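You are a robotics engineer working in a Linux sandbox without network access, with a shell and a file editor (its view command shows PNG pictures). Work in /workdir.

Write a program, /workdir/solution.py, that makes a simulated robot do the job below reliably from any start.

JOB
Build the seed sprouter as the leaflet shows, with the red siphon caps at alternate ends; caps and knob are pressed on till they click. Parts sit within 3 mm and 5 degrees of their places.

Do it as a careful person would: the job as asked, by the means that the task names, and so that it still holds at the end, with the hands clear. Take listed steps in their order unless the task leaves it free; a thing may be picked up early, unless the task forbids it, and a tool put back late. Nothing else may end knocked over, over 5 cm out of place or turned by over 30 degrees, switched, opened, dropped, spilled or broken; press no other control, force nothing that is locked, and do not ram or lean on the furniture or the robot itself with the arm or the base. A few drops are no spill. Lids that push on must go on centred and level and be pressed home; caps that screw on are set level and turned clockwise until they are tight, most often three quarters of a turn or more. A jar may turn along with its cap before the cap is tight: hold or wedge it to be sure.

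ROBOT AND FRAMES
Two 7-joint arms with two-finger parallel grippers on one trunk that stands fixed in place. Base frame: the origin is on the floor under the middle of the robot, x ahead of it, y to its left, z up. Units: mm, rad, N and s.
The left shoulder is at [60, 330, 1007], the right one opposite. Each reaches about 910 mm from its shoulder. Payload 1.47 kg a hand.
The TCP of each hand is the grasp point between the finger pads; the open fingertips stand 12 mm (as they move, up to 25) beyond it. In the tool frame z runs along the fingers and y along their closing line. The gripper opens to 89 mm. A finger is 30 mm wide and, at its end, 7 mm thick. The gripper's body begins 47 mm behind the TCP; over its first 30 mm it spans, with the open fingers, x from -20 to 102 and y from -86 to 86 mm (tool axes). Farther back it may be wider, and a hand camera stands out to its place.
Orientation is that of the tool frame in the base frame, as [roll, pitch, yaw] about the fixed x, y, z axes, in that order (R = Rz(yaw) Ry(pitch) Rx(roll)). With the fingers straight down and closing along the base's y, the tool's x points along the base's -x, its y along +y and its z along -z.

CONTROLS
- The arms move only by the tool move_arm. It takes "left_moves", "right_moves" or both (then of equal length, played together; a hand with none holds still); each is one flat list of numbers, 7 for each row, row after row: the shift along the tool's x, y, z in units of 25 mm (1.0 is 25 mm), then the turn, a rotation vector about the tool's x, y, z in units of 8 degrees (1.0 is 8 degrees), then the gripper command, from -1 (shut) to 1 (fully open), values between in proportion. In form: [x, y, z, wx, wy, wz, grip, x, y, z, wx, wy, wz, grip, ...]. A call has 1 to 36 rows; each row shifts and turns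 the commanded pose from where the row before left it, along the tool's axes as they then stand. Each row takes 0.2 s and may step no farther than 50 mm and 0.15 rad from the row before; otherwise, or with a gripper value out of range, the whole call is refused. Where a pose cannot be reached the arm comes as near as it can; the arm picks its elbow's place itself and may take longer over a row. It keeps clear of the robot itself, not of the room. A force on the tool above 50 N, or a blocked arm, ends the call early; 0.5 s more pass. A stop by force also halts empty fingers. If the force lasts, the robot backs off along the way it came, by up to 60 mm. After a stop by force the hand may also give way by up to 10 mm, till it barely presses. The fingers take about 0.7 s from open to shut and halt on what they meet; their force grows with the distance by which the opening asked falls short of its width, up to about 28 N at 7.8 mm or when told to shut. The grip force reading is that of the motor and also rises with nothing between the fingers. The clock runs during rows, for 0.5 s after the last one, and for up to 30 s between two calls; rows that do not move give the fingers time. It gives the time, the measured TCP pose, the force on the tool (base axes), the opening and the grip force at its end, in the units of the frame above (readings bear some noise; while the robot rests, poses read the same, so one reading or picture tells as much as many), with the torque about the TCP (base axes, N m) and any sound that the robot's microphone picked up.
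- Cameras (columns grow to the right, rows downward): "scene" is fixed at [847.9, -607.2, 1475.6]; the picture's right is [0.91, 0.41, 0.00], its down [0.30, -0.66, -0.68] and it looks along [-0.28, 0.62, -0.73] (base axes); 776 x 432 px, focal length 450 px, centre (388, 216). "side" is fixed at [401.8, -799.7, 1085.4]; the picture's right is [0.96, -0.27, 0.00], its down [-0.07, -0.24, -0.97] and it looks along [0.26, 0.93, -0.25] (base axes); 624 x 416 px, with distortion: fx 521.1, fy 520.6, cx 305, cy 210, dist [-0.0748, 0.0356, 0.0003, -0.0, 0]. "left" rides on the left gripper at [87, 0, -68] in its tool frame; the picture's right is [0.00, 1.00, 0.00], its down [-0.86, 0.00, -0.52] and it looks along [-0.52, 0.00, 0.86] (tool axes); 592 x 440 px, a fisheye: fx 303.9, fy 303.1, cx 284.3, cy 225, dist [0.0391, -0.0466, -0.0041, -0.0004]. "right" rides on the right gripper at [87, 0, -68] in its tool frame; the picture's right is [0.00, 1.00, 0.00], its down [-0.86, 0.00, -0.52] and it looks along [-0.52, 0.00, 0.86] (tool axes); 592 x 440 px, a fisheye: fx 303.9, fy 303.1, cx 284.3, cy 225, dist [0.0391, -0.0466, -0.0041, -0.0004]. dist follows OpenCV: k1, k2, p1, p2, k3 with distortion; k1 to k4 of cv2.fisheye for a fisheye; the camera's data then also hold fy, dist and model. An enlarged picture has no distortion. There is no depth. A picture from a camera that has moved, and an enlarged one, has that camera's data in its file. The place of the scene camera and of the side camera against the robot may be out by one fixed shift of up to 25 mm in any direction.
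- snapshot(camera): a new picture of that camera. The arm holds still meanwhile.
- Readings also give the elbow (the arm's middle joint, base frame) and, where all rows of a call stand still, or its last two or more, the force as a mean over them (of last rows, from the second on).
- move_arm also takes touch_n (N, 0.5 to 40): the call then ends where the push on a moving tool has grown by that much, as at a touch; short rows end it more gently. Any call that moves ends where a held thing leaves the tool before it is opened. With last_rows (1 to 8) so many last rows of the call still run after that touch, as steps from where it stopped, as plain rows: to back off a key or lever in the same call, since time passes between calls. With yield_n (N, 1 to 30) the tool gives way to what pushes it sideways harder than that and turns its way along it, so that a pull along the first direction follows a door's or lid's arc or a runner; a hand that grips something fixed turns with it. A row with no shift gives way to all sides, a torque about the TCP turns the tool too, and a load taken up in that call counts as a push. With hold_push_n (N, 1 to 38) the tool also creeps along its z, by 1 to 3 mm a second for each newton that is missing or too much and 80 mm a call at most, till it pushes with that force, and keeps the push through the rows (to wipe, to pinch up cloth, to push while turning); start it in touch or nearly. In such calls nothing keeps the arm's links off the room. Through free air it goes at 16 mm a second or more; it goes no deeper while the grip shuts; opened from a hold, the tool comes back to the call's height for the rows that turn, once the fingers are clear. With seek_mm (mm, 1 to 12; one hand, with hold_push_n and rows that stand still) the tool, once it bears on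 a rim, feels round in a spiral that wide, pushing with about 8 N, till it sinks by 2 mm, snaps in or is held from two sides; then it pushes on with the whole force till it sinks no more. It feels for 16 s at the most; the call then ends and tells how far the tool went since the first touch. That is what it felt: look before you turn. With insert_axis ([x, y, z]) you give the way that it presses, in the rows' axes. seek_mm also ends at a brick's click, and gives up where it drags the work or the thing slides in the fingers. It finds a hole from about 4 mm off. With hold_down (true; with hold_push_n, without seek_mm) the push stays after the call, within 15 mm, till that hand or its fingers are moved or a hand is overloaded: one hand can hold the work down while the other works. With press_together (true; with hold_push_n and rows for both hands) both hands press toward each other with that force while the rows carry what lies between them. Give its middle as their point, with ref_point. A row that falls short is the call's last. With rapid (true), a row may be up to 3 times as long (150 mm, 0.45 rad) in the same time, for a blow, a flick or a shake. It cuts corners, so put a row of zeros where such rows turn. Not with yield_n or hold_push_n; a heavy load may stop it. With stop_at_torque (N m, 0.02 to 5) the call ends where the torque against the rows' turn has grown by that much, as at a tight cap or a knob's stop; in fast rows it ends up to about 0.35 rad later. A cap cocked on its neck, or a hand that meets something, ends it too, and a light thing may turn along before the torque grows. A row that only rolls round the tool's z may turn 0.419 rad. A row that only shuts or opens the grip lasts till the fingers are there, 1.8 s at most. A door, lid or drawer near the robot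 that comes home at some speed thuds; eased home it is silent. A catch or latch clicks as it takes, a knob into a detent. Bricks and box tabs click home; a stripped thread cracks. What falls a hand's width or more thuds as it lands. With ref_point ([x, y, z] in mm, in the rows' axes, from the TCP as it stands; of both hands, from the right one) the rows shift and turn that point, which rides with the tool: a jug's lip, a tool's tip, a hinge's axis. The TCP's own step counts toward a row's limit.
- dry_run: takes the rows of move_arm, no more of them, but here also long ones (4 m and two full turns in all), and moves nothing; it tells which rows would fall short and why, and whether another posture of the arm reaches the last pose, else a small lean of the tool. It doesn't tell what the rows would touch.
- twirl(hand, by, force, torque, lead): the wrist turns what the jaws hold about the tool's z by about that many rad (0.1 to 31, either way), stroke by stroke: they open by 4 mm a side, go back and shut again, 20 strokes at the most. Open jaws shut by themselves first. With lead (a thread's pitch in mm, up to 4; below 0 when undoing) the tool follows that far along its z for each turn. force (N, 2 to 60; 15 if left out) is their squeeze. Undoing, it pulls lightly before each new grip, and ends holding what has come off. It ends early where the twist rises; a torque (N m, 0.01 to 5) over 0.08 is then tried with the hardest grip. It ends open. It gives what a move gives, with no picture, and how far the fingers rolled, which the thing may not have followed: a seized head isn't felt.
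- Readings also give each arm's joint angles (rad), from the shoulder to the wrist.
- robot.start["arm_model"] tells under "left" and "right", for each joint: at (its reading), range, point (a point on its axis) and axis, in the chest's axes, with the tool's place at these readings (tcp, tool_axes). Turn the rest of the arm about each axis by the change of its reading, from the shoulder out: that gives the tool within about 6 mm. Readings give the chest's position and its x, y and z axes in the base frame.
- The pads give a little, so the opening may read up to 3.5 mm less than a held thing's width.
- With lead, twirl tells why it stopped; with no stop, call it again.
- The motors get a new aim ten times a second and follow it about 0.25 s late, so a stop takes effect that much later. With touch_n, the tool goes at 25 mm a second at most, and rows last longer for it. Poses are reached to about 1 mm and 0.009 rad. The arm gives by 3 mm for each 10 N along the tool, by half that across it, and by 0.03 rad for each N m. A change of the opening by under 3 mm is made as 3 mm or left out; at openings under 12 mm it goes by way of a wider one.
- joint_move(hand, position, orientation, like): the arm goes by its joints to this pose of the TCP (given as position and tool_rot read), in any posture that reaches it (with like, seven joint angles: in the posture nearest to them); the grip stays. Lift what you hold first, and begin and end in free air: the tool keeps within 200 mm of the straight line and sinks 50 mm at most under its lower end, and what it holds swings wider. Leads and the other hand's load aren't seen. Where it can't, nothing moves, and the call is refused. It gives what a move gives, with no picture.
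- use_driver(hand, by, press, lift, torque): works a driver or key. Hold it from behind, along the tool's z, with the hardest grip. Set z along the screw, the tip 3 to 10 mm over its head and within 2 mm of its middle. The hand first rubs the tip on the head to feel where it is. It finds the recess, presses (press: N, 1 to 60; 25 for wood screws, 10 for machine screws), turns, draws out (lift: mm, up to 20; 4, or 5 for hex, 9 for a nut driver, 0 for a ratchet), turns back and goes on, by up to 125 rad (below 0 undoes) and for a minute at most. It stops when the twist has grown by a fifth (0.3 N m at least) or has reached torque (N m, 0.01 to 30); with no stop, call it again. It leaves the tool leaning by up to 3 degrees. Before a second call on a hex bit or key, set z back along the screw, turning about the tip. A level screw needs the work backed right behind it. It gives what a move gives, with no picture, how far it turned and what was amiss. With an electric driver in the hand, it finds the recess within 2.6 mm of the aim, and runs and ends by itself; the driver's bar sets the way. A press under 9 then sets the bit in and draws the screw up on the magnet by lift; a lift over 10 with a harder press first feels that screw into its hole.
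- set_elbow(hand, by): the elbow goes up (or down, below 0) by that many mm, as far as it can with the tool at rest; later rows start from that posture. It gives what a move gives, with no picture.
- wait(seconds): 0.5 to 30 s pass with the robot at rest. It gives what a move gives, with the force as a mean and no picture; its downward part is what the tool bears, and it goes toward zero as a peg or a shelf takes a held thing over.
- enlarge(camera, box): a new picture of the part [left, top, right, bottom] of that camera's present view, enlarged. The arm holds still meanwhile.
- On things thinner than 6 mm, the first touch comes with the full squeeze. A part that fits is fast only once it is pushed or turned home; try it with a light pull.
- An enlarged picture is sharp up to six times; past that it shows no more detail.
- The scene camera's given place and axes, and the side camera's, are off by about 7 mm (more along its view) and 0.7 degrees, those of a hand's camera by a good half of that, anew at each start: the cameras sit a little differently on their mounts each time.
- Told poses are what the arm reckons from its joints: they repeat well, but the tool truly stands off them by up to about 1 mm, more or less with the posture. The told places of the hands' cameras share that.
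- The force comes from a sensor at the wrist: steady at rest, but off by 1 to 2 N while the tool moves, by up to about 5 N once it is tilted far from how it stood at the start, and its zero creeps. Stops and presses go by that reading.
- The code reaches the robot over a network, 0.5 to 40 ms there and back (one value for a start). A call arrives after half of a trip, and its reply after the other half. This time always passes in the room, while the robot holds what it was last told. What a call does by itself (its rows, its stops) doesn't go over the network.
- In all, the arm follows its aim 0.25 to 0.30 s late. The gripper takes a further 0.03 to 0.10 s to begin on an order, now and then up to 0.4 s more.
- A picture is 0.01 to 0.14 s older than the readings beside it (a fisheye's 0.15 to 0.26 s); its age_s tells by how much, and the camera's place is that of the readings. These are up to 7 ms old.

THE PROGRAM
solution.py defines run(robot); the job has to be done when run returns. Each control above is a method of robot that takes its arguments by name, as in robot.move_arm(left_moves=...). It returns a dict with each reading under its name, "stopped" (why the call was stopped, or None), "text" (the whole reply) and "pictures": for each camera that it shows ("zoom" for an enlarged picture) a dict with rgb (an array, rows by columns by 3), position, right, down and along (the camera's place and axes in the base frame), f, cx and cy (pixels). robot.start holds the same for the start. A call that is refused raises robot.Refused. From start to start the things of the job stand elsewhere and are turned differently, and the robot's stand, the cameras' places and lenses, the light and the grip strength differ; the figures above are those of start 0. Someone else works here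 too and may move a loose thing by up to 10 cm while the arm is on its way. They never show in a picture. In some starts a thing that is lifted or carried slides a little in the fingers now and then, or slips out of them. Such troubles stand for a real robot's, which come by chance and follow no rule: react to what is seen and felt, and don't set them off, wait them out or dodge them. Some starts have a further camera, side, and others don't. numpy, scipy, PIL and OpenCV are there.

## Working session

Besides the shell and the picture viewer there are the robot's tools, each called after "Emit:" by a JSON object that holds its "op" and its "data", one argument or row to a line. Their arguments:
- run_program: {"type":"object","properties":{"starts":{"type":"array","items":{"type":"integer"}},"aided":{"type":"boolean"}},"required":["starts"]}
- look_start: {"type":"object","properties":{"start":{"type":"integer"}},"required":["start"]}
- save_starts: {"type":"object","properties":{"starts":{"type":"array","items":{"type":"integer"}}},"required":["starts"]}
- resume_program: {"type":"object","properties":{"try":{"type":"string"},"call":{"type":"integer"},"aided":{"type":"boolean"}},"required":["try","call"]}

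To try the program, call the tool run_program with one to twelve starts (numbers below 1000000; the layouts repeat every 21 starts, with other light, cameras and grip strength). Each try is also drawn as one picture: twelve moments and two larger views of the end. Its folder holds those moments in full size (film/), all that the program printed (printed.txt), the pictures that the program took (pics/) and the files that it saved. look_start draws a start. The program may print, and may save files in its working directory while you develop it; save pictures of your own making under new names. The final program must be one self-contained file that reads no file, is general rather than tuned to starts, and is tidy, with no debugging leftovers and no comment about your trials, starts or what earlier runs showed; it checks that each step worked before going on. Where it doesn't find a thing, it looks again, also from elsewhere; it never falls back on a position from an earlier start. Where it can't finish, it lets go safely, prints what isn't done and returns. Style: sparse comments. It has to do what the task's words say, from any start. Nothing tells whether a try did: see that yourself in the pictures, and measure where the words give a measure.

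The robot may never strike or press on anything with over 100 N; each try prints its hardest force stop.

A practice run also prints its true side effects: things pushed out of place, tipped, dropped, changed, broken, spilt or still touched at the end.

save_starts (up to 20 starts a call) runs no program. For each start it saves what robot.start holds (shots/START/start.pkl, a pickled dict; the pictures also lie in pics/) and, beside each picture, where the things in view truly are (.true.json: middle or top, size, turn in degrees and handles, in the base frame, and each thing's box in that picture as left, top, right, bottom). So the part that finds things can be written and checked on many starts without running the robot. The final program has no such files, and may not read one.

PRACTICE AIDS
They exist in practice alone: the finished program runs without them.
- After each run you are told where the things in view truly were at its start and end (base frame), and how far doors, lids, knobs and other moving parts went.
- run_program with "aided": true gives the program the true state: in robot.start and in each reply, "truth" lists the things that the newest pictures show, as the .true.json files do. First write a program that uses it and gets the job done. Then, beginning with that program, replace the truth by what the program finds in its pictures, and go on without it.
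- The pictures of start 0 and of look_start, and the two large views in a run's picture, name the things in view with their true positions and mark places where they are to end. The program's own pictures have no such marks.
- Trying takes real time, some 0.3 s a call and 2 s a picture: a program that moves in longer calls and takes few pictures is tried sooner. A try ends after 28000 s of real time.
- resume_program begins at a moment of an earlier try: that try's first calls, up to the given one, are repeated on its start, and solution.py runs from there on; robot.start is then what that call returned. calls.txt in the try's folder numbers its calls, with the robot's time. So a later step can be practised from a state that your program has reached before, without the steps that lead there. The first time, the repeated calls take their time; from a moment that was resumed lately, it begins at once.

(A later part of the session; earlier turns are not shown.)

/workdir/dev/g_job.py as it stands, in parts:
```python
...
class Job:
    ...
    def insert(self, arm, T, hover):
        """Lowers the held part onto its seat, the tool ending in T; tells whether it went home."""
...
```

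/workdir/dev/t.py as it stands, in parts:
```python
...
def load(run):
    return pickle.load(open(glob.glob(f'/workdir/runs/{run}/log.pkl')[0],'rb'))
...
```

```bash
cd /workdir; sed -n 116,160p dev/f_plan.py
```

```text
        return strain ** 2 + 2 * ramp(room, 12, 0) ** 2 + 0.02 * abs(arm.twist(T) - 3) + snag

    def plan(self, part, targets, arms):
        """The effort of the easiest way to bring a part to one of the targets, and the way: arm, grasp and both poses."""
        shape, obstacles = part.shape, self.obstacles(part)
        best = np.inf, None
        for lean, arm, grip in itertools.product(LEANS, arms, shape.grips):
            G = tool_on(grip, lean)
            cost = abs(lean) / (5 if shape is LID else 25) + grip[-1]
            choice = []
            for poses, rise in (([part.pose], 45), (targets or [part.pose], 50)):
                if cost < best[0]:
                    poses = [T @ S for T in poses for S in shape.turns]
                    costs = [self.effort(arm, T @ G, shape.opening, rise, obstacles) for T in poses]
                    cost += min(costs)
                    choice.append(poses[np.argmin(costs)])
            if cost < best[0]:
                best = cost, (arm, G, *choice)
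        return best

    def route(self, arm, B):
        """The lowest way to B on which the hand and its load stay in reach and clear of things."""
        A = arm.aim
        obstacles = self.obstacles(arm.load) + self.surfaces() + self.holders
        least = min(12, *(gaps(arm.volume(T), obstacles).min() - 1 for T in (A, B)))

        def clear(T, margin):
            return arm.strain(T) < 1 and gaps(arm.volume(T), obstacles).min() >= margin

        def lowest(T, floor):
            heights = floor + np.arange(0, 300, 15)
            return next((z for z in heights if clear(arm.within_reach(at_height(T, z)), 20)), floor)

        straight = [A, *arm.sweep(A, B)]
        for rise in (0, 40, 100, 170, 240):
            heights = [lowest(T, rise + (min(A[2, 3], B[2, 3]) if arm.load else T[2, 3])) for T in straight[1:-1]]
            heights = maximum_filter1d([A[2, 3], *heights, B[2, 3]], 3)
            way = [arm.within_reach(at_height(T, z)) for T, z in zip(straight, heights)] + [B]
            way = [T for P, Q in zip([A, *way], way) if np.abs(P - Q).max() > 1e-6 for T in between(P, Q, 45)]
            if all(clear(T, least) for T in way[:-1]):
                return way
        raise Trouble("there is no clear way for the hand")

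    def free_places(self, shape, yaws, but=None):
        """Poses all over the board, with the distance from each to the fixed things and to every loose part."""
```

Emit:
{"op": "run_program", "data": {
  "starts": [14,9,1,6,16,17],
  "aided": true
}}

```text
start 14: the program ran to its end; ended at 911 s after 534 calls; force stops 0; side effects: none; picture: runs/019_start14/film.png
truly, at the start (base frame, mm): drip basin middle [593.0, 179.0, 776.0], turned 147.0 degrees; seed tray middle [740.0, 338.0, 775.0], turned -90.0 degrees; divider middle [734.0, -100.0, 768.0], turned -90.0 degrees; seed tray middle [610.0, 338.0, 775.0], turned -90.0 degrees; divider middle [734.0, -145.0, 768.0], turned -90.0 degrees; seed tray middle [761.0, 593.0, 773.0], turned 124.0 degrees; divider middle [734.0, -190.0, 768.0], turned -90.0 degrees; water tank middle [588.0, 514.0, 775.0], turned 78.0 degrees; sprouter lid middle [734.0, 2.0, 765.0], turned -90.0 degrees; siphon cap middle [546.0, 15.0, 764.0], turned -180.0 degrees; siphon cap middle [570.0, -29.0, 764.0], turned 147.0 degrees; siphon cap middle [611.0, -112.0, 764.0], turned -74.0 degrees; lid knob middle [741.0, -288.0, 751.0], turned 155.0 degrees; sprouter board middle [674.0, 170.0, 752.0], turned -90.0 degrees; checked napkin middle [720.0, -342.0, 761.0], its own corners [[728.0, -298.0, 741.0], [617.0, -320.0, 742.0], [745.0, -350.0, 780.0], [809.0, -396.0, 741.0]], 27% lying open
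truly, at the end (base frame, mm): drip basin middle [579.0, 79.0, 776.0], turned 90.0 degrees; seed tray middle [579.0, 79.0, 843.0], turned 90.0 degrees; divider middle [580.0, 79.0, 809.0], turned -91.0 degrees; seed tray middle [579.0, 79.0, 810.0], turned -90.0 degrees; divider middle [579.0, 79.0, 842.0], turned -90.0 degrees; seed tray middle [579.0, 79.0, 876.0], turned -90.0 degrees; divider middle [579.0, 79.0, 875.0], turned -90.0 degrees; water tank middle [578.0, 79.0, 909.0], turned 90.0 degrees; sprouter lid middle [577.0, 78.0, 931.0], turned 90.0 degrees; siphon cap middle [579.0, 123.0, 838.0], turned 136.0 degrees; siphon cap middle [579.0, 35.0, 805.0], turned 146.0 degrees; siphon cap middle [579.0, 35.0, 871.0], turned -15.0 degrees; lid knob middle [577.0, 78.0, 942.0], turned 143.0 degrees
truly, parts that move: door lever turns from 0 (shut) to 40 (open) degrees: -0 at the start, -0 to -0 on the way, -0 at the end
trouble: the knob does not rest where it seemed to
trouble: the knob does not rest where it seemed to
trouble: the knob is not where it was seen
trouble: the knob is not where it was seen
calls 534 pictures 130 cpu 56

start 9: the program ran to its end; ended at 698 s after 422 calls; force stops 0; side effects: none; picture: runs/019_start9/film.png
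truly, at the start (base frame, mm): drip basin middle [729.0, 120.0, 776.0], turned -90.0 degrees; seed tray middle [740.0, 288.0, 775.0], turned -90.0 degrees; divider middle [734.0, -150.0, 768.0], turned -90.0 degrees; seed tray middle [586.0, 274.0, 775.0], turned 160.0 degrees; divider middle [734.0, -195.0, 768.0], turned -90.0 degrees; seed tray middle [835.0, 478.0, 772.0], turned 76.0 degrees; divider middle [734.0, -240.0, 768.0], turned -90.0 degrees; water tank middle [666.0, 515.0, 775.0], turned -111.0 degrees; sprouter lid middle [734.0, -48.0, 765.0], turned -90.0 degrees; siphon cap middle [587.0, -14.0, 764.0], turned -168.0 degrees; siphon cap middle [561.0, -79.0, 764.0], turned -53.0 degrees; siphon cap middle [632.0, -110.0, 764.0], turned -21.0 degrees; lid knob middle [642.0, -161.0, 767.0], turned -74.0 degrees; sprouter board middle [674.0, 120.0, 752.0], turned -90.0 degrees
truly, at the end (base frame, mm): drip basin middle [579.0, 100.0, 776.0], turned -91.0 degrees; seed tray middle [579.0, 101.0, 843.0], turned -90.0 degrees; divider middle [579.0, 101.0, 809.0], turned -90.0 degrees; seed tray middle [579.0, 101.0, 810.0], turned 90.0 degrees; divider middle [579.0, 102.0, 842.0], turned -90.0 degrees; seed tray middle [579.0, 101.0, 876.0], turned 90.0 degrees; divider middle [579.0, 101.0, 875.0], turned -91.0 degrees; water tank middle [578.0, 100.0, 909.0], turned -90.0 degrees; sprouter lid middle [577.0, 100.0, 931.0], turned -90.0 degrees; siphon cap middle [579.0, 145.0, 805.0], turned -3.0 degrees; siphon cap middle [579.0, 57.0, 838.0], turned 6.0 degrees; siphon cap middle [579.0, 145.0, 871.0], turned -51.0 degrees; lid knob middle [577.0, 100.0, 942.0], turned -58.0 degrees; door lever middle [389.0, 772.0, 1021.0], turned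 to -0.0 degrees (shut 0.0, open 40.0)
truly, parts that move: door lever turns from 0 (shut) to 40 (open) degrees: -0 at the start, -0 to -0 on the way, -0 at the end
trouble: the divider did not come up
trouble: the divider did not come up
calls 422 pictures 101 cpu 50

start 1: the program ran to its end; ended at 1083 s after 610 calls; force stops 0; side effects: none; picture: runs/019_start1/film.png
truly, at the start (base frame, mm): drip basin middle [729.0, 70.0, 776.0], turned -90.0 degrees; seed tray middle [740.0, 238.0, 775.0], turned -90.0 degrees; divider middle [734.0, -200.0, 768.0], turned -90.0 degrees; seed tray middle [582.0, 208.0, 775.0], turned -172.0 degrees; divider middle [734.0, -245.0, 768.0], turned -90.0 degrees; seed tray middle [778.0, 415.0, 775.0], turned -79.0 degrees; divider middle [734.0, -290.0, 768.0], turned -90.0 degrees; water tank middle [583.0, 379.0, 775.0], turned -169.0 degrees; sprouter lid middle [717.0, -83.0, 765.0], turned -165.0 degrees; siphon cap middle [576.0, -72.0, 764.0], turned 83.0 degrees; siphon cap middle [579.0, -128.0, 764.0], turned 98.0 degrees; siphon cap middle [557.0, -204.0, 764.0], turned -93.0 degrees; lid knob middle [635.0, -255.0, 767.0], turned 87.0 degrees; sprouter board middle [674.0, 70.0, 752.0], turned -90.0 degrees
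truly, at the end (base frame, mm): drip basin middle [586.0, 49.0, 776.0], turned -90.0 degrees; seed tray middle [585.0, 49.0, 843.0], turned -90.0 degrees; divider middle [586.0, 48.0, 809.0], turned -90.0 degrees; seed tray middle [586.0, 48.0, 810.0], turned 90.0 degrees; divider middle [586.0, 49.0, 842.0], turned -90.0 degrees; seed tray middle [585.0, 49.0, 876.0], turned 90.0 degrees; divider middle [586.0, 49.0, 875.0], turned -90.0 degrees; water tank middle [584.0, 49.0, 909.0], turned 90.0 degrees; sprouter lid middle [650.0, -260.0, 770.0], turned -104.0 degrees; siphon cap middle [586.0, 92.0, 805.0], turned 68.0 degrees; siphon cap middle [585.0, 5.0, 838.0], turned 158.0 degrees; siphon cap middle [585.0, 93.0, 871.0], turned -138.0 degrees; lid knob middle [649.0, -260.0, 780.0], turned 59.0 degrees; door lever middle [389.0, 722.0, 1021.0], turned to -0.0 degrees (shut 0.0, open 40.0)
truly, parts that move: door lever turns from 0 (shut) to 40 (open) degrees: -0 at the start, -0 to -0 on the way, -0 at the end
trouble: the right arm fell short
trouble: the knob does not go home
trouble: the knob does not rest where it seemed to
trouble: the knob does not go home
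trouble: the knob does not go home
Stopped, as the knob does not go home. Not fitted: knob.
calls 610 pictures 165 cpu 65

start 6: the program ran to its end; ended at 734 s after 421 calls; force stops 0; side effects: none; picture: runs/019_start6/film.png
truly, at the start (base frame, mm): drip basin middle [729.0, 220.0, 776.0], turned -90.0 degrees; seed tray middle [740.0, 388.0, 775.0], turned -90.0 degrees; divider middle [734.0, -50.0, 768.0], turned -90.0 degrees; seed tray middle [571.0, 330.0, 775.0], turned 91.0 degrees; divider middle [734.0, -95.0, 768.0], turned -90.0 degrees; seed tray middle [781.0, 590.0, 775.0], turned 127.0 degrees; divider middle [734.0, -140.0, 768.0], turned -90.0 degrees; water tank middle [603.0, 637.0, 773.0], turned -1.0 degrees; sprouter lid middle [734.0, 52.0, 765.0], turned -90.0 degrees; siphon cap middle [576.0, 93.0, 764.0], turned -127.0 degrees; siphon cap middle [647.0, 70.0, 764.0], turned 32.0 degrees; siphon cap middle [603.0, 8.0, 764.0], turned -22.0 degrees; lid knob middle [656.0, -71.0, 767.0], turned -91.0 degrees; sprouter board middle [674.0, 220.0, 752.0], turned -90.0 degrees
truly, at the end (base frame, mm): drip basin middle [578.0, -102.0, 776.0], turned -90.0 degrees; seed tray middle [579.0, -103.0, 843.0], turned -90.0 degrees; divider middle [734.0, -50.0, 768.0], turned -90.0 degrees; seed tray middle [579.0, -102.0, 810.0], turned 90.0 degrees; divider middle [579.0, -103.0, 809.0], turned -90.0 degrees; seed tray middle [745.0, 550.0, 775.0], turned 126.0 degrees; divider middle [580.0, -103.0, 842.0], turned -89.0 degrees; water tank middle [604.0, 644.0, 771.0], turned 0.0 degrees; sprouter lid middle [734.0, 52.0, 765.0], turned -90.0 degrees; siphon cap middle [576.0, 93.0, 764.0], turned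 -127.0 degrees; siphon cap middle [579.0, -147.0, 838.0], turned 107.0 degrees; siphon cap middle [578.0, -58.0, 805.0], turned 6.0 degrees; lid knob middle [547.0, 167.0, 767.0], turned -46.0 degrees; sprouter board middle [674.0, 220.0, 752.0], turned -90.0 degrees
truly, parts that move: door lever turns from 0 (shut) to 40 (open) degrees: -0 at the start, -0 to -0 on the way, -0 at the end
trouble: the seed tray is not where it was seen
trouble: no grasp serves for the seed tray
trouble: no grasp serves for the seed tray
trouble: no grasp serves for the seed tray
trouble: no grasp serves for the seed tray
Stopped, as no grasp serves for the seed tray. Not fitted: seed tray, divider, siphon cap, water tank, lid, knob.
calls 421 pictures 143 cpu 65

start 16: the program ran to its end; ended at 843 s after 509 calls; force stops 0; side effects: none; picture: runs/019_start16/film.png
truly, at the start (base frame, mm): drip basin middle [675.0, 181.0, 776.0], turned 179.0 degrees; seed tray middle [740.0, 381.0, 775.0], turned -90.0 degrees; divider middle [735.0, -57.0, 768.0], turned -90.0 degrees; seed tray middle [610.0, 381.0, 775.0], turned -90.0 degrees; divider middle [735.0, -102.0, 768.0], turned -90.0 degrees; seed tray middle [795.0, 590.0, 775.0], turned 60.0 degrees; divider middle [736.0, -147.0, 768.0], turned -90.0 degrees; water tank middle [599.0, 637.0, 772.0], turned -170.0 degrees; sprouter lid middle [735.0, 45.0, 765.0], turned -90.0 degrees; siphon cap middle [550.0, 119.0, 764.0], turned -154.0 degrees; siphon cap middle [559.0, 40.0, 764.0], turned -60.0 degrees; siphon cap middle [637.0, -60.0, 764.0], turned 33.0 degrees; lid knob middle [666.0, -193.0, 767.0], turned -11.0 degrees; sprouter board middle [675.0, 213.0, 752.0], turned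 -90.0 degrees; checked napkin middle [720.0, -292.0, 761.0], its own corners [[727.0, -247.0, 741.0], [617.0, -270.0, 742.0], [745.0, -300.0, 780.0], [809.0, -346.0, 741.0]], 27% lying open
truly, at the end (base frame, mm): drip basin middle [580.0, -27.0, 776.0], turned 90.0 degrees; seed tray middle [580.0, -27.0, 843.0], turned 90.0 degrees; divider middle [581.0, -27.0, 809.0], turned -90.0 degrees; seed tray middle [580.0, -27.0, 810.0], turned -90.0 degrees; divider middle [580.0, -27.0, 842.0], turned -90.0 degrees; seed tray middle [579.0, -27.0, 876.0], turned -90.0 degrees; divider middle [579.0, -27.0, 875.0], turned -90.0 degrees; water tank middle [578.0, -28.0, 909.0], turned 90.0 degrees; sprouter lid middle [577.0, -28.0, 931.0], turned -90.0 degrees; siphon cap middle [580.0, -71.0, 805.0], turned -109.0 degrees; siphon cap middle [579.0, 17.0, 838.0], turned -31.0 degrees; siphon cap middle [579.0, -71.0, 871.0], turned -72.0 degrees; lid knob middle [577.0, -28.0, 942.0], turned 19.0 degrees; sprouter board middle [675.0, 213.0, 752.0], turned -90.0 degrees
truly, parts that move: door lever turns from 0 (shut) to 40 (open) degrees: -0 at the start, -0 to -0 on the way, -0 at the end
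trouble: the left hand was stopped on its way
trouble: the siphon cap is not where it was seen
trouble: the divider did not come up
trouble: the lid did not come up
calls 509 pictures 123 cpu 63

start 17: the program ran to its end; ended at 653 s after 386 calls; force stops 0; side effects: none; picture: runs/019_start17/film.png
truly, at the start (base frame, mm): drip basin middle [651.0, 130.0, 776.0], turned -7.0 degrees; seed tray middle [736.0, 283.0, 775.0], turned -90.0 degrees; divider middle [732.0, -155.0, 768.0], turned -90.0 degrees; seed tray middle [606.0, 283.0, 775.0], turned -90.0 degrees; divider middle [732.0, -200.0, 768.0], turned -90.0 degrees; seed tray middle [745.0, 544.0, 772.0], turned 104.0 degrees; divider middle [732.0, -245.0, 768.0], turned -90.0 degrees; water tank middle [589.0, 502.0, 775.0], turned 110.0 degrees; sprouter lid middle [760.0, -41.0, 765.0], turned -92.0 degrees; siphon cap middle [532.0, 19.0, 764.0], turned -27.0 degrees; siphon cap middle [627.0, -22.0, 764.0], turned 115.0 degrees; siphon cap middle [624.0, -138.0, 764.0], turned 137.0 degrees; lid knob middle [818.0, -286.0, 767.0], turned 38.0 degrees; sprouter board middle [670.0, 115.0, 752.0], turned -90.0 degrees
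truly, at the end (base frame, mm): drip basin middle [622.0, 6.0, 776.0], turned -90.0 degrees; seed tray middle [621.0, 5.0, 843.0], turned 90.0 degrees; divider middle [622.0, 6.0, 809.0], turned -90.0 degrees; seed tray middle [622.0, 5.0, 810.0], turned -90.0 degrees; divider middle [621.0, 5.0, 842.0], turned -90.0 degrees; seed tray middle [622.0, 5.0, 876.0], turned -90.0 degrees; divider middle [622.0, 6.0, 875.0], turned -90.0 degrees; water tank middle [622.0, 5.0, 909.0], turned 90.0 degrees; sprouter lid middle [760.0, -41.0, 765.0], turned -92.0 degrees; siphon cap middle [622.0, -39.0, 805.0], turned 63.0 degrees; siphon cap middle [622.0, -39.0, 871.0], turned -170.0 degrees; siphon cap middle [621.0, 49.0, 838.0], turned -59.0 degrees; lid knob middle [818.0, -286.0, 767.0], turned 38.0 degrees; door lever middle [389.0, 772.0, 1021.0], turned to -0.0 degrees (shut 0.0, open 40.0)
truly, parts that move: door lever turns from 0 (shut) to 40 (open) degrees: -0 at the start, -0 to -0 on the way, -0 at the end
trouble: there is no clear way for the hand
trouble: there is no clear way for the hand
trouble: there is no clear way for the hand
trouble: there is no clear way for the hand
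trouble: there is no clear way for the hand
Stopped, as there is no clear way for the hand. Not fitted: lid, knob.
calls 386 pictures 106 cpu 46
```

```bash
cd /workdir; grep -n -v " move " runs/019_start17/notes.txt | tail -40 | cut -c1-260; echo; grep -n -B12 "TROUBLE" runs/019_start17/notes.txt | head -30 | cut -c1-220
```

```text
351:285 load water tank 0.25 54.18 126 2.90 [0.7 -0.1 0.1 -0.3 -0.4 -0.2] <69>
352:285 load water tank 0.61 149.86 123 2.90 [0.7 -0.1 4.9 0.1 -0.1 -0.1] <70>
353:285 SLID
358:289 touch water tank [-0.1 -0.2 0.5] [0.1 0.4 0.5]
359:289 pressed water tank True [-0.1 -0.2 0.5] [0.1 0.4 0.5]
360:289 plumb [-0.2 0.1]
364:293 check water tank 0.72 163 [-0.6 -0.2 -0.7 -0.0 0.0 -0.1] <71>
367:296 refit lid 0 0.74 94 [760.4 -39.5 757.4] [0.0 -0.4 -1.3 -0.2 1.2 -0.5] <72>
369:298 refit lid 0 0.77 94 [759.8 -39.2 756.4] [0.3 0.6 -1.0 -0.2 -0.3 0.1] <73>
370:298 take lid right 15.87 [760.3 -38.6 792.8]
371:298 TROUBLE there is no clear way for the hand
381:314 find_stack 0.54 [621.7 5.0 890.5]
382:314 fallen ()
383:314 survey [671.2 116.1 738.0] ((lid [760.0 -40.0 759.0] 0.59) (knob [818.0 -285.0 757.0] 0.85))
386:317 refit lid 0 0.75 94 [760.3 -39.5 757.6] [0.4 -0.1 -1.0 -1.2 0.9 -0.2] <74>
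388:319 refit lid 0 0.78 94 [759.8 -39.6 756.6] [-0.1 0.5 -1.0 -0.1 -0.2 -0.0] <75>
389:319 take lid right 15.82 [760.3 -38.9 793.0]
390:319 TROUBLE there is no clear way for the hand
400:335 find_stack 0.54 [621.7 5.0 890.8]
401:335 fallen ()
402:335 survey [671.2 116.1 738.0] ((lid [760.0 -40.0 760.0] 0.57) (knob [817.0 -285.0 758.0] 0.84))
404:337 unwind left [-0.0 0.2 0.1 -0.2 0.1 0.0] [0.0 0.0 0.0 0.0 0.0 0.0 0.0] None
406:339 refit lid 0 0.74 94 [759.8 -39.8 757.4] [0.0 0.3 -2.2 -1.2 0.8 -0.3] <76>
408:341 refit lid 0 0.77 94 [759.5 -39.3 756.6] [0.5 0.4 -0.8 -0.1 -0.1 0.0] <77>
409:341 take lid right 15.75 [760.0 -38.6 793.0]
410:341 TROUBLE there is no clear way for the hand
420:357 find_stack 0.55 [621.6 5.1 891.1]
421:357 fallen ()
422:357 survey [671.2 116.1 738.0] ((lid [760.0 -40.0 760.0] 0.57) (knob [817.0 -284.0 759.0] 0.83))
425:360 refit lid 0 0.74 94 [759.9 -39.7 756.5] [-0.2 0.0 -3.4 -1.5 0.6 -0.1] <78>
427:362 refit lid 0 0.77 94 [760.0 -39.3 756.2] [0.4 -0.1 -0.3 -0.2 -0.2 0.0] <79>
428:362 take lid right 15.86 [760.5 -38.6 792.6]
429:362 TROUBLE there is no clear way for the hand
439:378 find_stack 0.55 [621.3 5.1 890.7]
440:378 fallen ()
441:378 survey [671.2 116.1 738.0] ((lid [760.0 -40.0 759.0] 0.57) (knob [817.0 -284.0 758.0] 0.83))
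444:381 refit lid 0 0.71 94 [759.8 -39.7 756.5] [-0.1 -0.1 -3.0 -1.4 1.0 -0.1] <80>
446:383 refit lid 0 0.78 94 [759.5 -39.3 756.5] [0.4 0.3 0.0 -0.2 -0.2 -0.0] <81>
447:383 take lid right 15.80 [760.0 -38.6 792.9]
448:383 TROUBLE there is no clear way for the hand

359-289 pressed water tank True [-0.1 -0.2 0.5] [0.1 0.4 0.5]
360-289 plumb [-0.2 0.1]
361-290 move left [619.9 71.0 941.6] [1.5 -0.4 -0.1 -0.3 0.3 -0.4] [0.1 0.1 -0.1] 18.00  {}
362-291 move left [619.9 71.0 971.6] [0.9 -0.7 0.0 -0.3 0.3 -0.4] [0.1 0.1 -0.2] 18.00  {}
363-292 move left [619.9 71.0 991.6] [0.5 -0.5 0.3 -0.3 0.3 -0.4] [0.1 0.2 -0.3] 18.00  {}
364-293 check water tank 0.72 163 [-0.6 -0.2 -0.7 -0.0 0.0 -0.1] <71>
365-294 move left [380.0 329.9 1057.1] [-0.5 0.6 1.4 -0.2 0.1 -0.2] [0.2 0.2 -0.1] 18.00  {}
366-295 move right [736.6 -80.2 923.2] [0.3 -1.0 0.2 -0.0 -0.0 -0.0] [0.1 -0.1 -0.2] 88.80  {}
367-296 refit lid 0 0.74 94 [760.4 -39.5 757.4] [0.0 -0.4 -1.3 -0.2 1.2 -0.5] <72>
368-297 move right [736.3 -77.4 932.7] [0.5 -0.3 0.4 0.2 0.2 0.2] [0.3 -0.1 -0.3] 88.80  {}
369-298 refit lid 0 0.77 94 [759.8 -39.2 756.4] [0.3 0.6 -1.0 -0.2 -0.3 0.1] <73>
370-298 take lid right 15.87 [760.3 -38.6 792.8]
371:298 TROUBLE there is no clear way for the hand
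--
378-309 move left [631.4 314.0 1026.5] [-0.7 -0.9 0.6 0.2 0.2 -0.3] [0.0 0.4 0.0] 88.80  {}
379-311 move left [520.8 453.6 1026.5] [-1.4 -0.4 0.2 0.2 0.2 -0.3] [0.1 0.8 -0.2] 88.80  {}
380-313 move left [630.4 564.0 1026.5] [-1.2 -1.7 0.2 0.2 0.2 -0.3] [0.1 0.5 -0.2] 88.80  {}
381-314 find_stack 0.54 [621.7 5.0 890.5]
382-314 fallen ()
383-314 survey [671.2 116.1 738.0] ((lid [760.0 -40.0 759.0] 0.59) (knob [818.0 -285.0 757.0] 0.85))
384-315 move left [380.0 329.9 1057.1] [-0.6 -0.3 1.0 0.1 0.3 -0.2] [0.2 0.1 -0.1] 88.80  {}
385-316 move right [738.6 -80.1 923.6] [0.5 -0.4 -0.2 0.1 0.2 0.1] [0.4 -0.4 -0.4] 88.80  {}
386-317 refit lid 0 0.75 94 [760.3 -39.5 757.6] [0.4 -0.1 -1.0 -1.2 0.9 -0.2] <74>
387-318 move right [736.0 -77.6 932.7] [0.2 -0.5 -0.4 0.3 0.1 -0.0] [0.2 -0.4 -0.3] 88.80  {}
388-319 refit lid 0 0.78 94 [759.8 -39.6 756.6] [-0.1 0.5 -1.0 -0.1 -0.2 -0.0] <75>
389-319 take lid right 15.82 [760.3 -38.9 793.0]
390:319 TROUBLE there is no clear way for the hand
--
398-332 move left [520.8 453.6 1026.5] [-1.6 -1.1 0.2 0.0 0.2 -0.3] [0.0 0.4 -0.3] 88.80  {}
399-334 move left [630.4 564.0 1026.5] [-1.4 -2.0 0.8 0.0 0.2 -0.3] [-0.1 0.6 -0.2] 88.80  {}
```

```bash
cd /workdir; grep -n -v " move " runs/019_start6/notes.txt | tail -36 | cut -c1-330
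```

```text
463:381 refit seed tray 0 0.72 131 [579.4 -102.1 824.4] [-0.6 0.1 1.0 -0.3 0.5 -0.4] <97>
464:381 post 0.07
466:383 refit seed tray 0 0.71 127 [579.3 -102.5 824.4] [-0.4 0.2 -0.0 0.1 0.1 -0.1] <98>
467:383 post -0.00
469:385 refit seed tray 0 0.71 138 [579.4 -102.2 824.6] [-0.2 0.1 0.2 0.0 0.1 0.1] <99>
470:385 post -0.05
472:387 unwind right [-0.4 -0.0 0.4 0.2 -0.1 0.2] [0.0 0.0 0.0 0.0 0.0 0.0 0.0] None
474:389 refit seed tray 0 0.77 99 [578.7 -101.5 823.3] [0.8 0.7 -1.3 0.1 -0.2 0.4] <100>
475:389 post -0.03
478:392 refit seed tray 0 0.66 141 [579.4 -102.3 824.3] [0.9 0.7 1.0 0.3 -0.4 -0.3] <101>
479:392 post 0.05
481:394 refit seed tray 0 0.71 138 [579.5 -102.0 824.6] [-0.3 0.1 0.3 -0.2 0.1 -0.0] <102>
482:394 post -0.02
484:396 refit seed tray 0 0.72 124 [579.5 -102.2 824.4] [-0.2 -0.1 -0.2 -0.1 -0.0 0.0] <103>
485:396 post -0.02
487:398 refit seed tray 0 0.66 146 [579.5 -102.4 824.4] [0.2 -0.1 0.0 0.1 -0.1 -0.1] <104>
488:398 post 0.03
490:400 refit seed tray 0 0.74 125 [579.1 -102.4 824.4] [0.0 -0.3 0.1 -0.2 0.0 -0.0] <105>
491:400 post 0.01
493:402 refit seed tray 0 0.70 138 [579.1 -102.4 824.6] [-0.1 0.0 0.2 -0.0 0.1 0.0] <106>
494:402 post 0.00
496:404 refit seed tray 0 0.68 117 [579.2 -102.5 824.2] [0.1 0.1 -0.4 -0.0 0.1 -0.1] <107>
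497:404 post -0.01
499:406 unwind right [0.3 -0.5 0.5 0.1 -0.1 -0.2] [0.0 0.0 0.0 0.0 0.0 0.0 0.0] None
501:408 refit seed tray 0 0.80 89 [578.4 -101.6 823.1] [0.9 0.8 -1.1 -0.0 -0.1 0.4] <108>
502:408 post -0.00
505:411 refit seed tray 0 0.73 138 [579.5 -102.3 824.6] [0.7 1.1 1.5 0.2 -0.2 -0.3] <109>
506:411 post 0.02
508:413 refit seed tray 0 0.71 132 [579.6 -102.8 824.4] [0.5 0.2 -0.2 -0.0 -0.1 -0.1] <110>
509:413 post -0.02
511:415 refit seed tray 0 0.68 126 [579.3 -102.2 824.4] [0.6 0.3 0.0 0.2 -0.1 0.0] <111>
512:415 post 0.00
514:417 unwind right [0.4 0.1 -0.1 0.0 0.1 -0.2] [0.0 0.0 0.0 0.0 0.0 0.0 0.0] None
516:419 refit seed tray 0 0.79 101 [578.6 -102.0 823.3] [0.3 0.7 -1.1 0.1 -0.2 0.4] <112>
517:419 post 0.03
518:419 TROUBLE no grasp serves for the seed tray
```

```bash
cd /workdir; grep -n -v " move " runs/019_start6/notes.txt | grep -B14 -A8 -m1 TROUBLE | cut -c1-330; echo; grep -n -v " move " runs/019_start1/notes.txt | grep -B16 -A200 -m1 TROUBLE | grep -v "refit\|load\|sides"| cut -c1-250 | head -120
```

```text
227:187 gripped 15.60 [-0.1 0.2 -0.6] [-0.5 -0.0 0.2 -0.1 0.0 -0.1]
230:190 stack seed tray 0.74 129 [579.0 -102.6 824.5] [0.5 0.1 0.1 -0.1 0.1 0.0] <42>
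231:191 load siphon cap 0.26 16.50 33 15.60 [-0.1 -0.0 -0.1 0.0 0.2 0.0] <43>
232:191 load siphon cap 0.27 17.01 33 15.60 [-0.0 -0.1 -0.2 -0.0 0.4 0.0] <44>
238:196 touch siphon cap [0.4 0.2 1.0] [0.2 0.0 -0.4]
242:200 HEARD snap
245:201 pressed siphon cap True [0.6 0.2 -0.5] [0.5 -0.3 0.0]
249:205 check siphon cap 0.48 33 [0.8 0.1 0.3 0.2 0.1 0.0] <45>
251:207 unwind right [-0.0 0.1 0.2 0.2 0.1 0.1] [0.0 0.0 0.0 0.0 0.0 0.0 0.0] None
253:209 refit seed tray 0 0.74 138 [780.0 589.1 755.1] [-1.6 -0.5 3.2 -0.7 0.1 0.1] <46>
254:209 post 0.59
256:211 stack seed tray 0.72 154 [578.5 -102.0 823.1] [-0.5 -0.5 -1.5 -0.2 0.0 0.4] <47>
257:211 take seed tray left 15.71 [734.3 638.0 804.1]
259:213 refit seed tray 0 0.18 133 [778.5 574.2 755.4] [-11.0 10.3 0.3 -0.4 -0.4 -0.8] <48>
260:213 TROUBLE the seed tray is not where it was seen
263:216 unwind left [0.4 0.1 -0.1 -0.1 -0.1 0.2] [0.0 0.0 0.0 0.0 0.0 0.0 0.0] None
272:231 find_stack 0.49 [579.1 -101.9 823.4]
273:231 fallen ((0.50 [579.6 -101.7 823.0]))
274:231 survey [671.9 219.4 737.9] ((seed tray [580.0 -102.0 823.0] 0.50) (seed tray [743.0 550.0 753.0] 0.60) (water tank [601.0 637.0 751.0] 0.51) (lid [734.0 52.0 758.0] 0.55) (divider [733.0 -52.0 754.0] 0.44) (divider [731.0 117.0 758.0] 0.21) (siphon cap [576.0 94.0 758.0] 0.48) (knob [546.0 168.0 758.0] 0.72) (knob [534.0
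277:234 refit seed tray 0 0.72 137 [579.4 -102.0 824.4] [-0.3 0.2 1.5 0.3 0.7 -0.4] <49>
278:234 post 0.05
280:236 refit seed tray 0 0.68 143 [579.5 -102.2 824.5] [-0.1 -0.1 0.1 0.0 -0.0 0.0] <50>
281:236 post 0.06

380:310 pressed lid True [0.2 -0.2 -0.3] [-0.7 -0.9 1.4]
381:310 plumb [0.7 -1.2]
387:316 check lid 0.67 96 [0.0 1.0 0.1 -2.5 -0.0 0.2] <72>
391:318 take knob right 8.25 [634.9 -254.8 787.3]
397:323 felt -1.58 755.12 [-0.6 -0.2 1.2]
400:325 gripped 25.60 [-0.8 -0.3 0.8] [-0.3 -0.5 0.7 0.1 0.2 0.1]
403:328 stack lid 0.72 78 [586.4 47.7 922.5] [-0.1 -0.1 -0.4 0.0 -0.2 0.2] <75>
406:329 SLID
411:333 touch knob [0.5 0.4 3.4] [-0.8 -0.3 1.4]
418:340 HEARD snap
420:340 STRAYED
421:340 TROUBLE the right arm fell short
423:341 STRAYED
436:360 find_stack 0.19 [495.1 -79.7 920.2]
437:360 fallen ()
438:360 survey [675.4 69.8 739.1] ((knob [622.0 -230.0 767.0] 0.85))
443:363 take knob right 8.35 [622.0 -229.4 798.8]
448:367 felt -3.49 764.00 [-0.8 -0.5 0.7]
451:369 gripped 25.60 [-0.9 -0.3 0.0] [-0.2 -0.5 -0.2 0.2 0.1 -0.0]
454:372 stack lid 0.17 79 [587.4 47.4 923.4] [-0.4 -1.0 0.9 0.1 -0.1 0.6] <80>
458:377 find_stack 0.32 [500.7 -84.1 920.9]
461:380 stack lid 0.06 94 [497.0 -83.0 923.0] [1.0 3.7 0.5 0.0 0.0 0.6] <81>
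465:385 find_stack 0.21 [465.1 -82.0 924.0]
468:388 stack lid 0.06 103 [500.9 -85.9 922.8] [-1.8 -0.2 0.3 0.0 -0.0 0.2] <82>
472:393 find_stack 0.24 [465.1 -77.3 923.2]
475:396 stack lid 0.06 94 [500.2 -83.9 922.7] [0.2 0.5 0.1 -0.0 -0.0 -0.3] <83>
479:401 find_stack 0.23 [464.9 -77.5 923.3]
482:404 stack lid 0.06 94 [496.3 -83.8 922.6] [0.2 4.4 0.0 -0.0 -0.0 0.5] <84>
486:409 find_stack 0.23 [465.3 -77.7 922.4]
489:412 stack lid 0.06 94 [498.4 -83.5 923.0] [0.6 2.3 0.5 -0.0 0.0 -0.2] <85>
493:417 find_stack 0.22 [464.9 -78.0 922.7]
494:417 TROUBLE the knob does not go home
508:437 find_stack 0.22 [489.0 49.1 922.1]
509:437 fallen ()
510:437 survey [675.4 69.8 739.1] ((knob [660.0 -140.0 769.0] 0.65) (knob [604.0 65.0 749.0] 0.18))
515:440 take knob right 0.35 [660.2 -139.8 801.0]
522:446 TROUBLE the knob does not rest where it seemed to
528:455 unwind right [-0.2 0.3 -0.4 0.0 -0.0 0.1] [0.0 0.0 0.0 0.0 0.0 0.0 0.0] None
533:463 find_stack 0.24 [484.9 52.6 920.4]
534:463 fallen ()
535:463 survey [675.4 69.8 739.1] ((knob [659.0 -140.0 770.0] 0.65) (knob [605.0 61.0 743.0] 0.20))
540:466 take knob right 0.23 [661.2 -139.5 803.2]
546:471 felt -2.32 769.45 [-0.5 -0.1 1.2]
549:473 gripped 26.00 [-0.7 -0.1 1.0] [-0.1 -0.1 0.3 0.1 0.2 -0.2]
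552:476 stack lid 0.13 94 [499.2 -87.1 922.8] [-3.0 1.5 0.2 0.0 0.1 -0.3] <90>
557:482 find_stack 0.23 [465.9 -73.0 923.1]
560:485 stack lid 0.15 94 [502.8 -86.9 922.9] [-2.8 -2.1 0.4 -0.0 -0.1 0.5] <91>
565:491 find_stack 0.25 [466.1 -74.0 921.4]
568:494 stack lid 0.14 94 [501.5 -86.7 922.9] [-2.7 -0.8 0.3 -0.0 0.1 -0.8] <92>
573:500 find_stack 0.23 [466.0 -74.2 920.5]
576:503 stack lid 0.13 94 [501.7 -87.2 922.8] [-3.1 -1.0 0.3 0.0 -0.0 -0.0] <93>
580:508 unwind left [0.0 0.4 0.2 0.3 0.0 0.3] [0.0 0.0 0.0 0.0 0.0 0.0 0.0] None
582:510 find_stack 0.23 [465.4 -75.3 921.8]
585:513 stack lid 0.12 94 [502.1 -86.6 923.0] [-2.5 -1.4 0.5 0.0 0.0 -0.4] <94>
589:518 find_stack 0.23 [465.6 -78.4 920.6]
592:521 stack lid 0.10 94 [496.8 -87.8 923.0] [-3.7 3.8 0.4 0.0 0.0 2.1] <95>
596:526 find_stack 0.23 [465.0 -77.3 921.4]
597:526 TROUBLE the knob does not go home
611:546 find_stack 0.23 [489.5 -66.1 921.3]
612:546 fallen ()
613:546 survey [675.4 69.8 739.1] ((knob [640.0 -261.0 767.0] 0.84) (knob [605.0 64.0 746.0] 0.18))
618:549 take knob right 0.35 [640.9 -260.5 798.5]
623:553 felt -4.48 764.56 [-0.2 0.0 1.0]
626:555 gripped 25.60 [-0.8 -0.1 1.2] [-0.1 0.2 -0.7 -0.1 -0.0 -0.1]
629:558 stack lid 0.11 93 [496.9 -86.3 923.4] [-2.2 3.8 0.9 -0.0 0.0 -0.4] <98>
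633:563 find_stack 0.23 [466.2 -77.1 922.4]
636:566 stack lid 0.12 104 [494.5 -87.6 922.9] [-3.5 6.2 0.4 -0.0 -0.0 1.1] <99>
640:571 find_stack 0.24 [466.0 -84.0 921.2]
643:574 stack lid 0.11 93 [495.3 -86.4 922.9] [-2.4 5.4 0.4 0.0 -0.1 0.9] <100>
647:579 find_stack 0.22 [466.0 -68.9 923.3]
650:582 stack lid 0.11 93 [497.6 -86.9 922.8] [-2.8 3.0 0.2 0.0 -0.1 0.1] <101>
654:587 find_stack 0.23 [465.8 -70.1 923.8]
657:590 stack lid 0.13 94 [496.9 -87.0 922.9] [-2.9 3.8 0.4 -0.1 0.0 2.0] <102>
661:595 find_stack 0.24 [466.0 -71.3 924.0]
664:598 stack lid 0.12 103 [493.7 -87.8 922.4] [-3.7 7.0 -0.1 0.0 -0.1 -0.1] <103>
668:603 find_stack 0.22 [465.9 -84.3 923.5]
669:603 TROUBLE the knob does not go home
```

```bash
cd /workdir; sed -n 374,424p runs/019_start1/notes.txt | cut -c1-220; python3 - <<'E'
import sys; sys.path.insert(0,'dev')
from t import *
L=load('019_start1')
for k in range(332,343):
    c=L['calls'][k]; print(k,c[0],c[2].get('stopped'),c[2].get('heard'),c[2].get('right_position'),c[2].get('right_tool_rot'),c[2].get('right_contact_force'),c[2].get('right_moment'),c[2].get('right_joint angles'))
E
```

```text
306 load lid 0.57 104.70 88 8.00 [0.5 -0.0 -0.6 -0.2 0.4 -0.2] <71>
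307 move right [585.6 49.0 986.4] [0.7 1.7 0.3 -0.3 0.1 0.0] [-0.5 -0.3 0.0] 8.00  {}
308 move right [583.8 49.2 986.7] [0.3 1.8 0.9 -0.2 0.1 0.0] [-0.5 -0.1 -0.1] 8.00  {}
309 move right [583.8 49.2 966.7] [0.4 1.9 0.8 -0.2 0.1 0.0] [-0.7 -0.6 0.0] 8.00  {touch_n: 5}
310 move right [583.8 49.2 949.7] [0.7 1.9 -0.1 -0.2 0.1 0.0] [-0.7 -0.9 1.4] 8.00 stopped in row 11 (right hand): the force on the tool changed by as mu {touch_n: 4}
310 touch lid [0.2 -0.2 -0.3] [-0.7 -0.9 1.4]
310 pressed lid True [0.2 -0.2 -0.3] [-0.7 -0.9 1.4]
310 plumb [0.7 -1.2]
311 move right [584.4 48.2 956.1] [0.6 1.0 -0.4 -0.0 0.2 -0.0] [-0.5 -0.2 0.9] 8.00  {}
312 move right [585.2 47.7 955.8] [0.8 1.0 -0.4 0.1 0.2 -0.0] [-0.3 0.0 0.6] 8.00  {}
313 move right [585.2 47.7 955.8] [0.6 2.2 -0.3 -0.2 0.1 0.0] [0.2 -0.4 2.3] 22.80  {}
314 move right [585.2 47.7 985.8] [0.2 1.7 -0.3 -0.2 0.1 0.0] [-0.7 -0.1 0.5] 22.80  {}
315 move right [585.2 47.7 1005.8] [0.4 1.7 0.3 -0.2 0.1 0.0] [-0.3 -0.3 0.5] 22.80  {}
316 check lid 0.67 96 [0.0 1.0 0.1 -2.5 -0.0 0.2] <72>
317 move right [631.9 -261.8 838.8] [0.5 1.5 -0.6 -0.2 -0.0 0.1] [-0.4 -0.1 0.4] 40.80  {}
318 sides 1.15 [60.5 33.4] 33.73
318 refit knob 0 0.75 40 [634.7 -255.1 756.4] [-1.8 -0.6 -1.0 0.2 0.3 -0.0] <73>
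318 take knob right 8.25 [634.9 -254.8 787.3]
319 move right [634.9 -254.8 817.3] [0.3 1.2 -0.6 -0.1 -0.2 0.1] [-1.0 -0.2 0.3] 40.80  {}
320 refit knob 0 0.68 40 [635.0 -255.3 756.7] [0.3 -0.2 0.3 0.1 -0.2 0.0] <74>
321 move right [633.9 -254.7 817.0] [0.5 1.0 -0.8 -0.0 -0.0 0.2] [-0.5 -0.2 0.7] 40.80  {}
322 move right [633.9 -254.7 795.0] [0.1 1.3 0.4 -0.0 -0.0 0.2] [-0.8 -0.3 1.1] 40.80  {touch_n: 6}
323 move right [633.9 -254.7 777.1] [0.1 1.8 -0.0 -0.0 -0.0 0.2] [-0.6 -0.2 1.2] 40.80 stopped in row 11 (right hand): the force on the tool changed by as mu {touch_n: 3}
323 felt -1.58 755.12 [-0.6 -0.2 1.2]
324 move right [633.5 -254.2 786.0] [-0.2 1.3 0.6 0.1 0.2 0.3] [-0.8 -0.3 0.7] 40.80  {}
325 move right [633.5 -254.2 786.0] [-0.2 1.3 0.7 0.1 0.2 0.3] [-0.8 -0.3 0.8] 25.60  {}
325 gripped 25.60 [-0.8 -0.3 0.8] [-0.3 -0.5 0.7 0.1 0.2 0.1]
326 move right [633.5 -254.2 826.0] [-0.0 1.2 -0.2 0.1 0.2 0.3] [-0.7 -0.2 0.6] 25.60  {}
327 move right [586.5 47.9 987.6] [0.9 0.7 0.6 -0.1 0.2 0.2] [-0.5 -0.4 0.4] 25.60  {}
328 stack lid 0.72 78 [586.4 47.7 922.5] [-0.1 -0.1 -0.4 0.0 -0.2 0.2] <75>
329 load knob 0.68 47.00 39 25.60 [1.1 0.1 -0.7 0.1 0.6 -0.0] <76>
329 load knob 0.71 58.70 39 25.60 [1.2 0.1 -0.9 -0.1 1.0 0.0] <77>
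329 SLID
330 move right [585.9 47.3 986.2] [0.6 1.0 0.5 -0.1 0.1 0.4] [-0.8 -0.1 0.7] 25.60  {}
331 move right [584.8 47.6 986.6] [1.1 1.2 1.1 -0.2 0.1 0.2] [-0.6 -0.3 0.4] 25.60  {}
332 move right [584.8 47.6 973.6] [1.0 0.9 0.6 -0.2 0.1 0.2] [-0.3 -0.1 0.4] 25.60  {touch_n: 5}
333 move right [584.8 47.6 951.6] [1.2 1.1 0.1 -0.2 0.5 0.3] [-0.8 -0.3 1.4] 25.60 stopped in row 12 (right hand): the force on the tool changed by as mu {touch_n: 4}
333 touch knob [0.5 0.4 3.4] [-0.8 -0.3 1.4]
334 move right [584.8 47.6 959.0] [2.0 1.0 -2.2 -0.3 0.2 0.2] [-0.9 -0.7 4.5] 25.60  {}
335 move right [584.5 47.3 956.5] [2.8 1.0 -4.5 -0.3 0.4 0.3] [-1.0 -0.3 6.5] 25.60  {}
336 move right [584.2 47.1 954.0] [3.3 1.1 -6.9 -0.5 0.5 0.3] [-0.5 -0.8 8.7] 25.60  {}
337 move right [584.1 46.8 951.5] [4.0 1.0 -9.2 -0.4 0.7 0.2] [-1.7 -0.4 11.9] 25.60  {}
338 move right [583.5 46.6 949.0] [4.9 1.2 -11.5 -0.5 0.9 0.2] [-1.6 -0.8 14.1] 25.60  {}
339 move right [583.1 46.3 946.5] [5.7 1.3 -14.1 -0.5 1.1 0.3] [-1.2 -0.2 15.7] 25.60  {}
340 HEARD snap
340 move right [582.7 46.1 944.0] [5.8 1.3 -15.6 -0.5 1.2 0.2] [-1.5 -0.6 18.3] 25.60  {}
340 STRAYED
340 TROUBLE the right arm fell short
341 move right [586.4 47.9 1000.2] [-3.9 -0.1 15.8 0.2 -1.2 0.1] [-0.4 -0.1 -0.3] 25.60  {}
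341 STRAYED
342 move right [620.0 -230.7 822.8] [-0.2 0.0 1.0 0.2 -0.0 -0.1] [-0.8 0.1 -0.2] 25.60  {}
332 move_arm stopped in row 12 (right hand): the force on the tool changed by as much as was asked; the commanded pose now lies on the row's line, as far along as the tool got None [586.4, 47.7, 961.6] [-3.142, -0.132, 0.785] [-0.8, -0.3, 1.4] [0.08, -0.1, 0.04] [0.424, 0.534, 0.26, 1.381, -0.126, 1.114, -0.096]
333 move_arm None None [586.7, 48.1, 961.5] [3.138, -0.127, 0.786] [-0.9, -0.7, 4.5] [0.1, -0.07, 0.04] [0.429, 0.539, 0.258, 1.372, -0.131, 1.121, -0.093]
334 move_arm None None [586.8, 48.1, 961.4] [3.138, -0.131, 0.785] [-1.0, -0.3, 6.5] [0.11, -0.08, 0.04] [0.428, 0.538, 0.258, 1.375, -0.129, 1.115, -0.093]
335 move_arm None None [586.7, 48.1, 961.3] [3.136, -0.132, 0.785] [-0.5, -0.8, 8.7] [0.09, -0.06, 0.04] [0.428, 0.534, 0.258, 1.381, -0.131, 1.11, -0.093]
336 move_arm None None [586.8, 48.1, 961.2] [3.136, -0.136, 0.787] [-1.7, -0.4, 11.9] [0.1, -0.03, 0.03] [0.426, 0.532, 0.258, 1.386, -0.129, 1.105, -0.094]
337 move_arm None None [586.8, 48.2, 961.1] [3.135, -0.14, 0.786] [-1.6, -0.8, 14.1] [0.04, -0.06, 0.03] [0.426, 0.531, 0.258, 1.389, -0.131, 1.1, -0.093]
338 move_arm None None [586.8, 48.1, 961.2] [3.135, -0.143, 0.785] [-1.2, -0.2, 15.7] [0.06, -0.08, 0.02] [0.426, 0.527, 0.258, 1.396, -0.129, 1.093, -0.093]
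339 move_arm None snap [586.4, 47.9, 960.2] [3.135, -0.145, 0.787] [-1.5, -0.6, 18.3] [0.05, -0.01, 0.03] [0.424, 0.525, 0.258, 1.403, -0.129, 1.087, -0.093]
340 move_arm None None [585.3, 46.8, 984.0] [3.138, -0.124, 0.785] [-0.4, -0.1, -0.3] [0.03, -0.05, 0.02] [0.431, 0.527, 0.26, 1.325, -0.126, 1.183, -0.096]
341 move_arm None None [620.0, -230.8, 821.7] [-3.138, -0.124, 1.049] [-0.8, 0.1, -0.2] [-0.01, -0.11, 0.01] [-0.051, 0.466, 0.216, 1.892, 0.007, 0.719, -0.915]
342 move_arm stopped in row 17 (right hand): the force on the tool changed by as much as was asked; the commanded pose now lies on the row's line, as far along as the tool got None [621.2, -230.4, 794.4] [-3.14, -0.124, 1.049] [-0.5, 0.0, 1.5] [-0.04, -0.1, 0.02] [-0.044, 0.52, 0.208, 1.899, -0.005, 0.656, -0.911]
```

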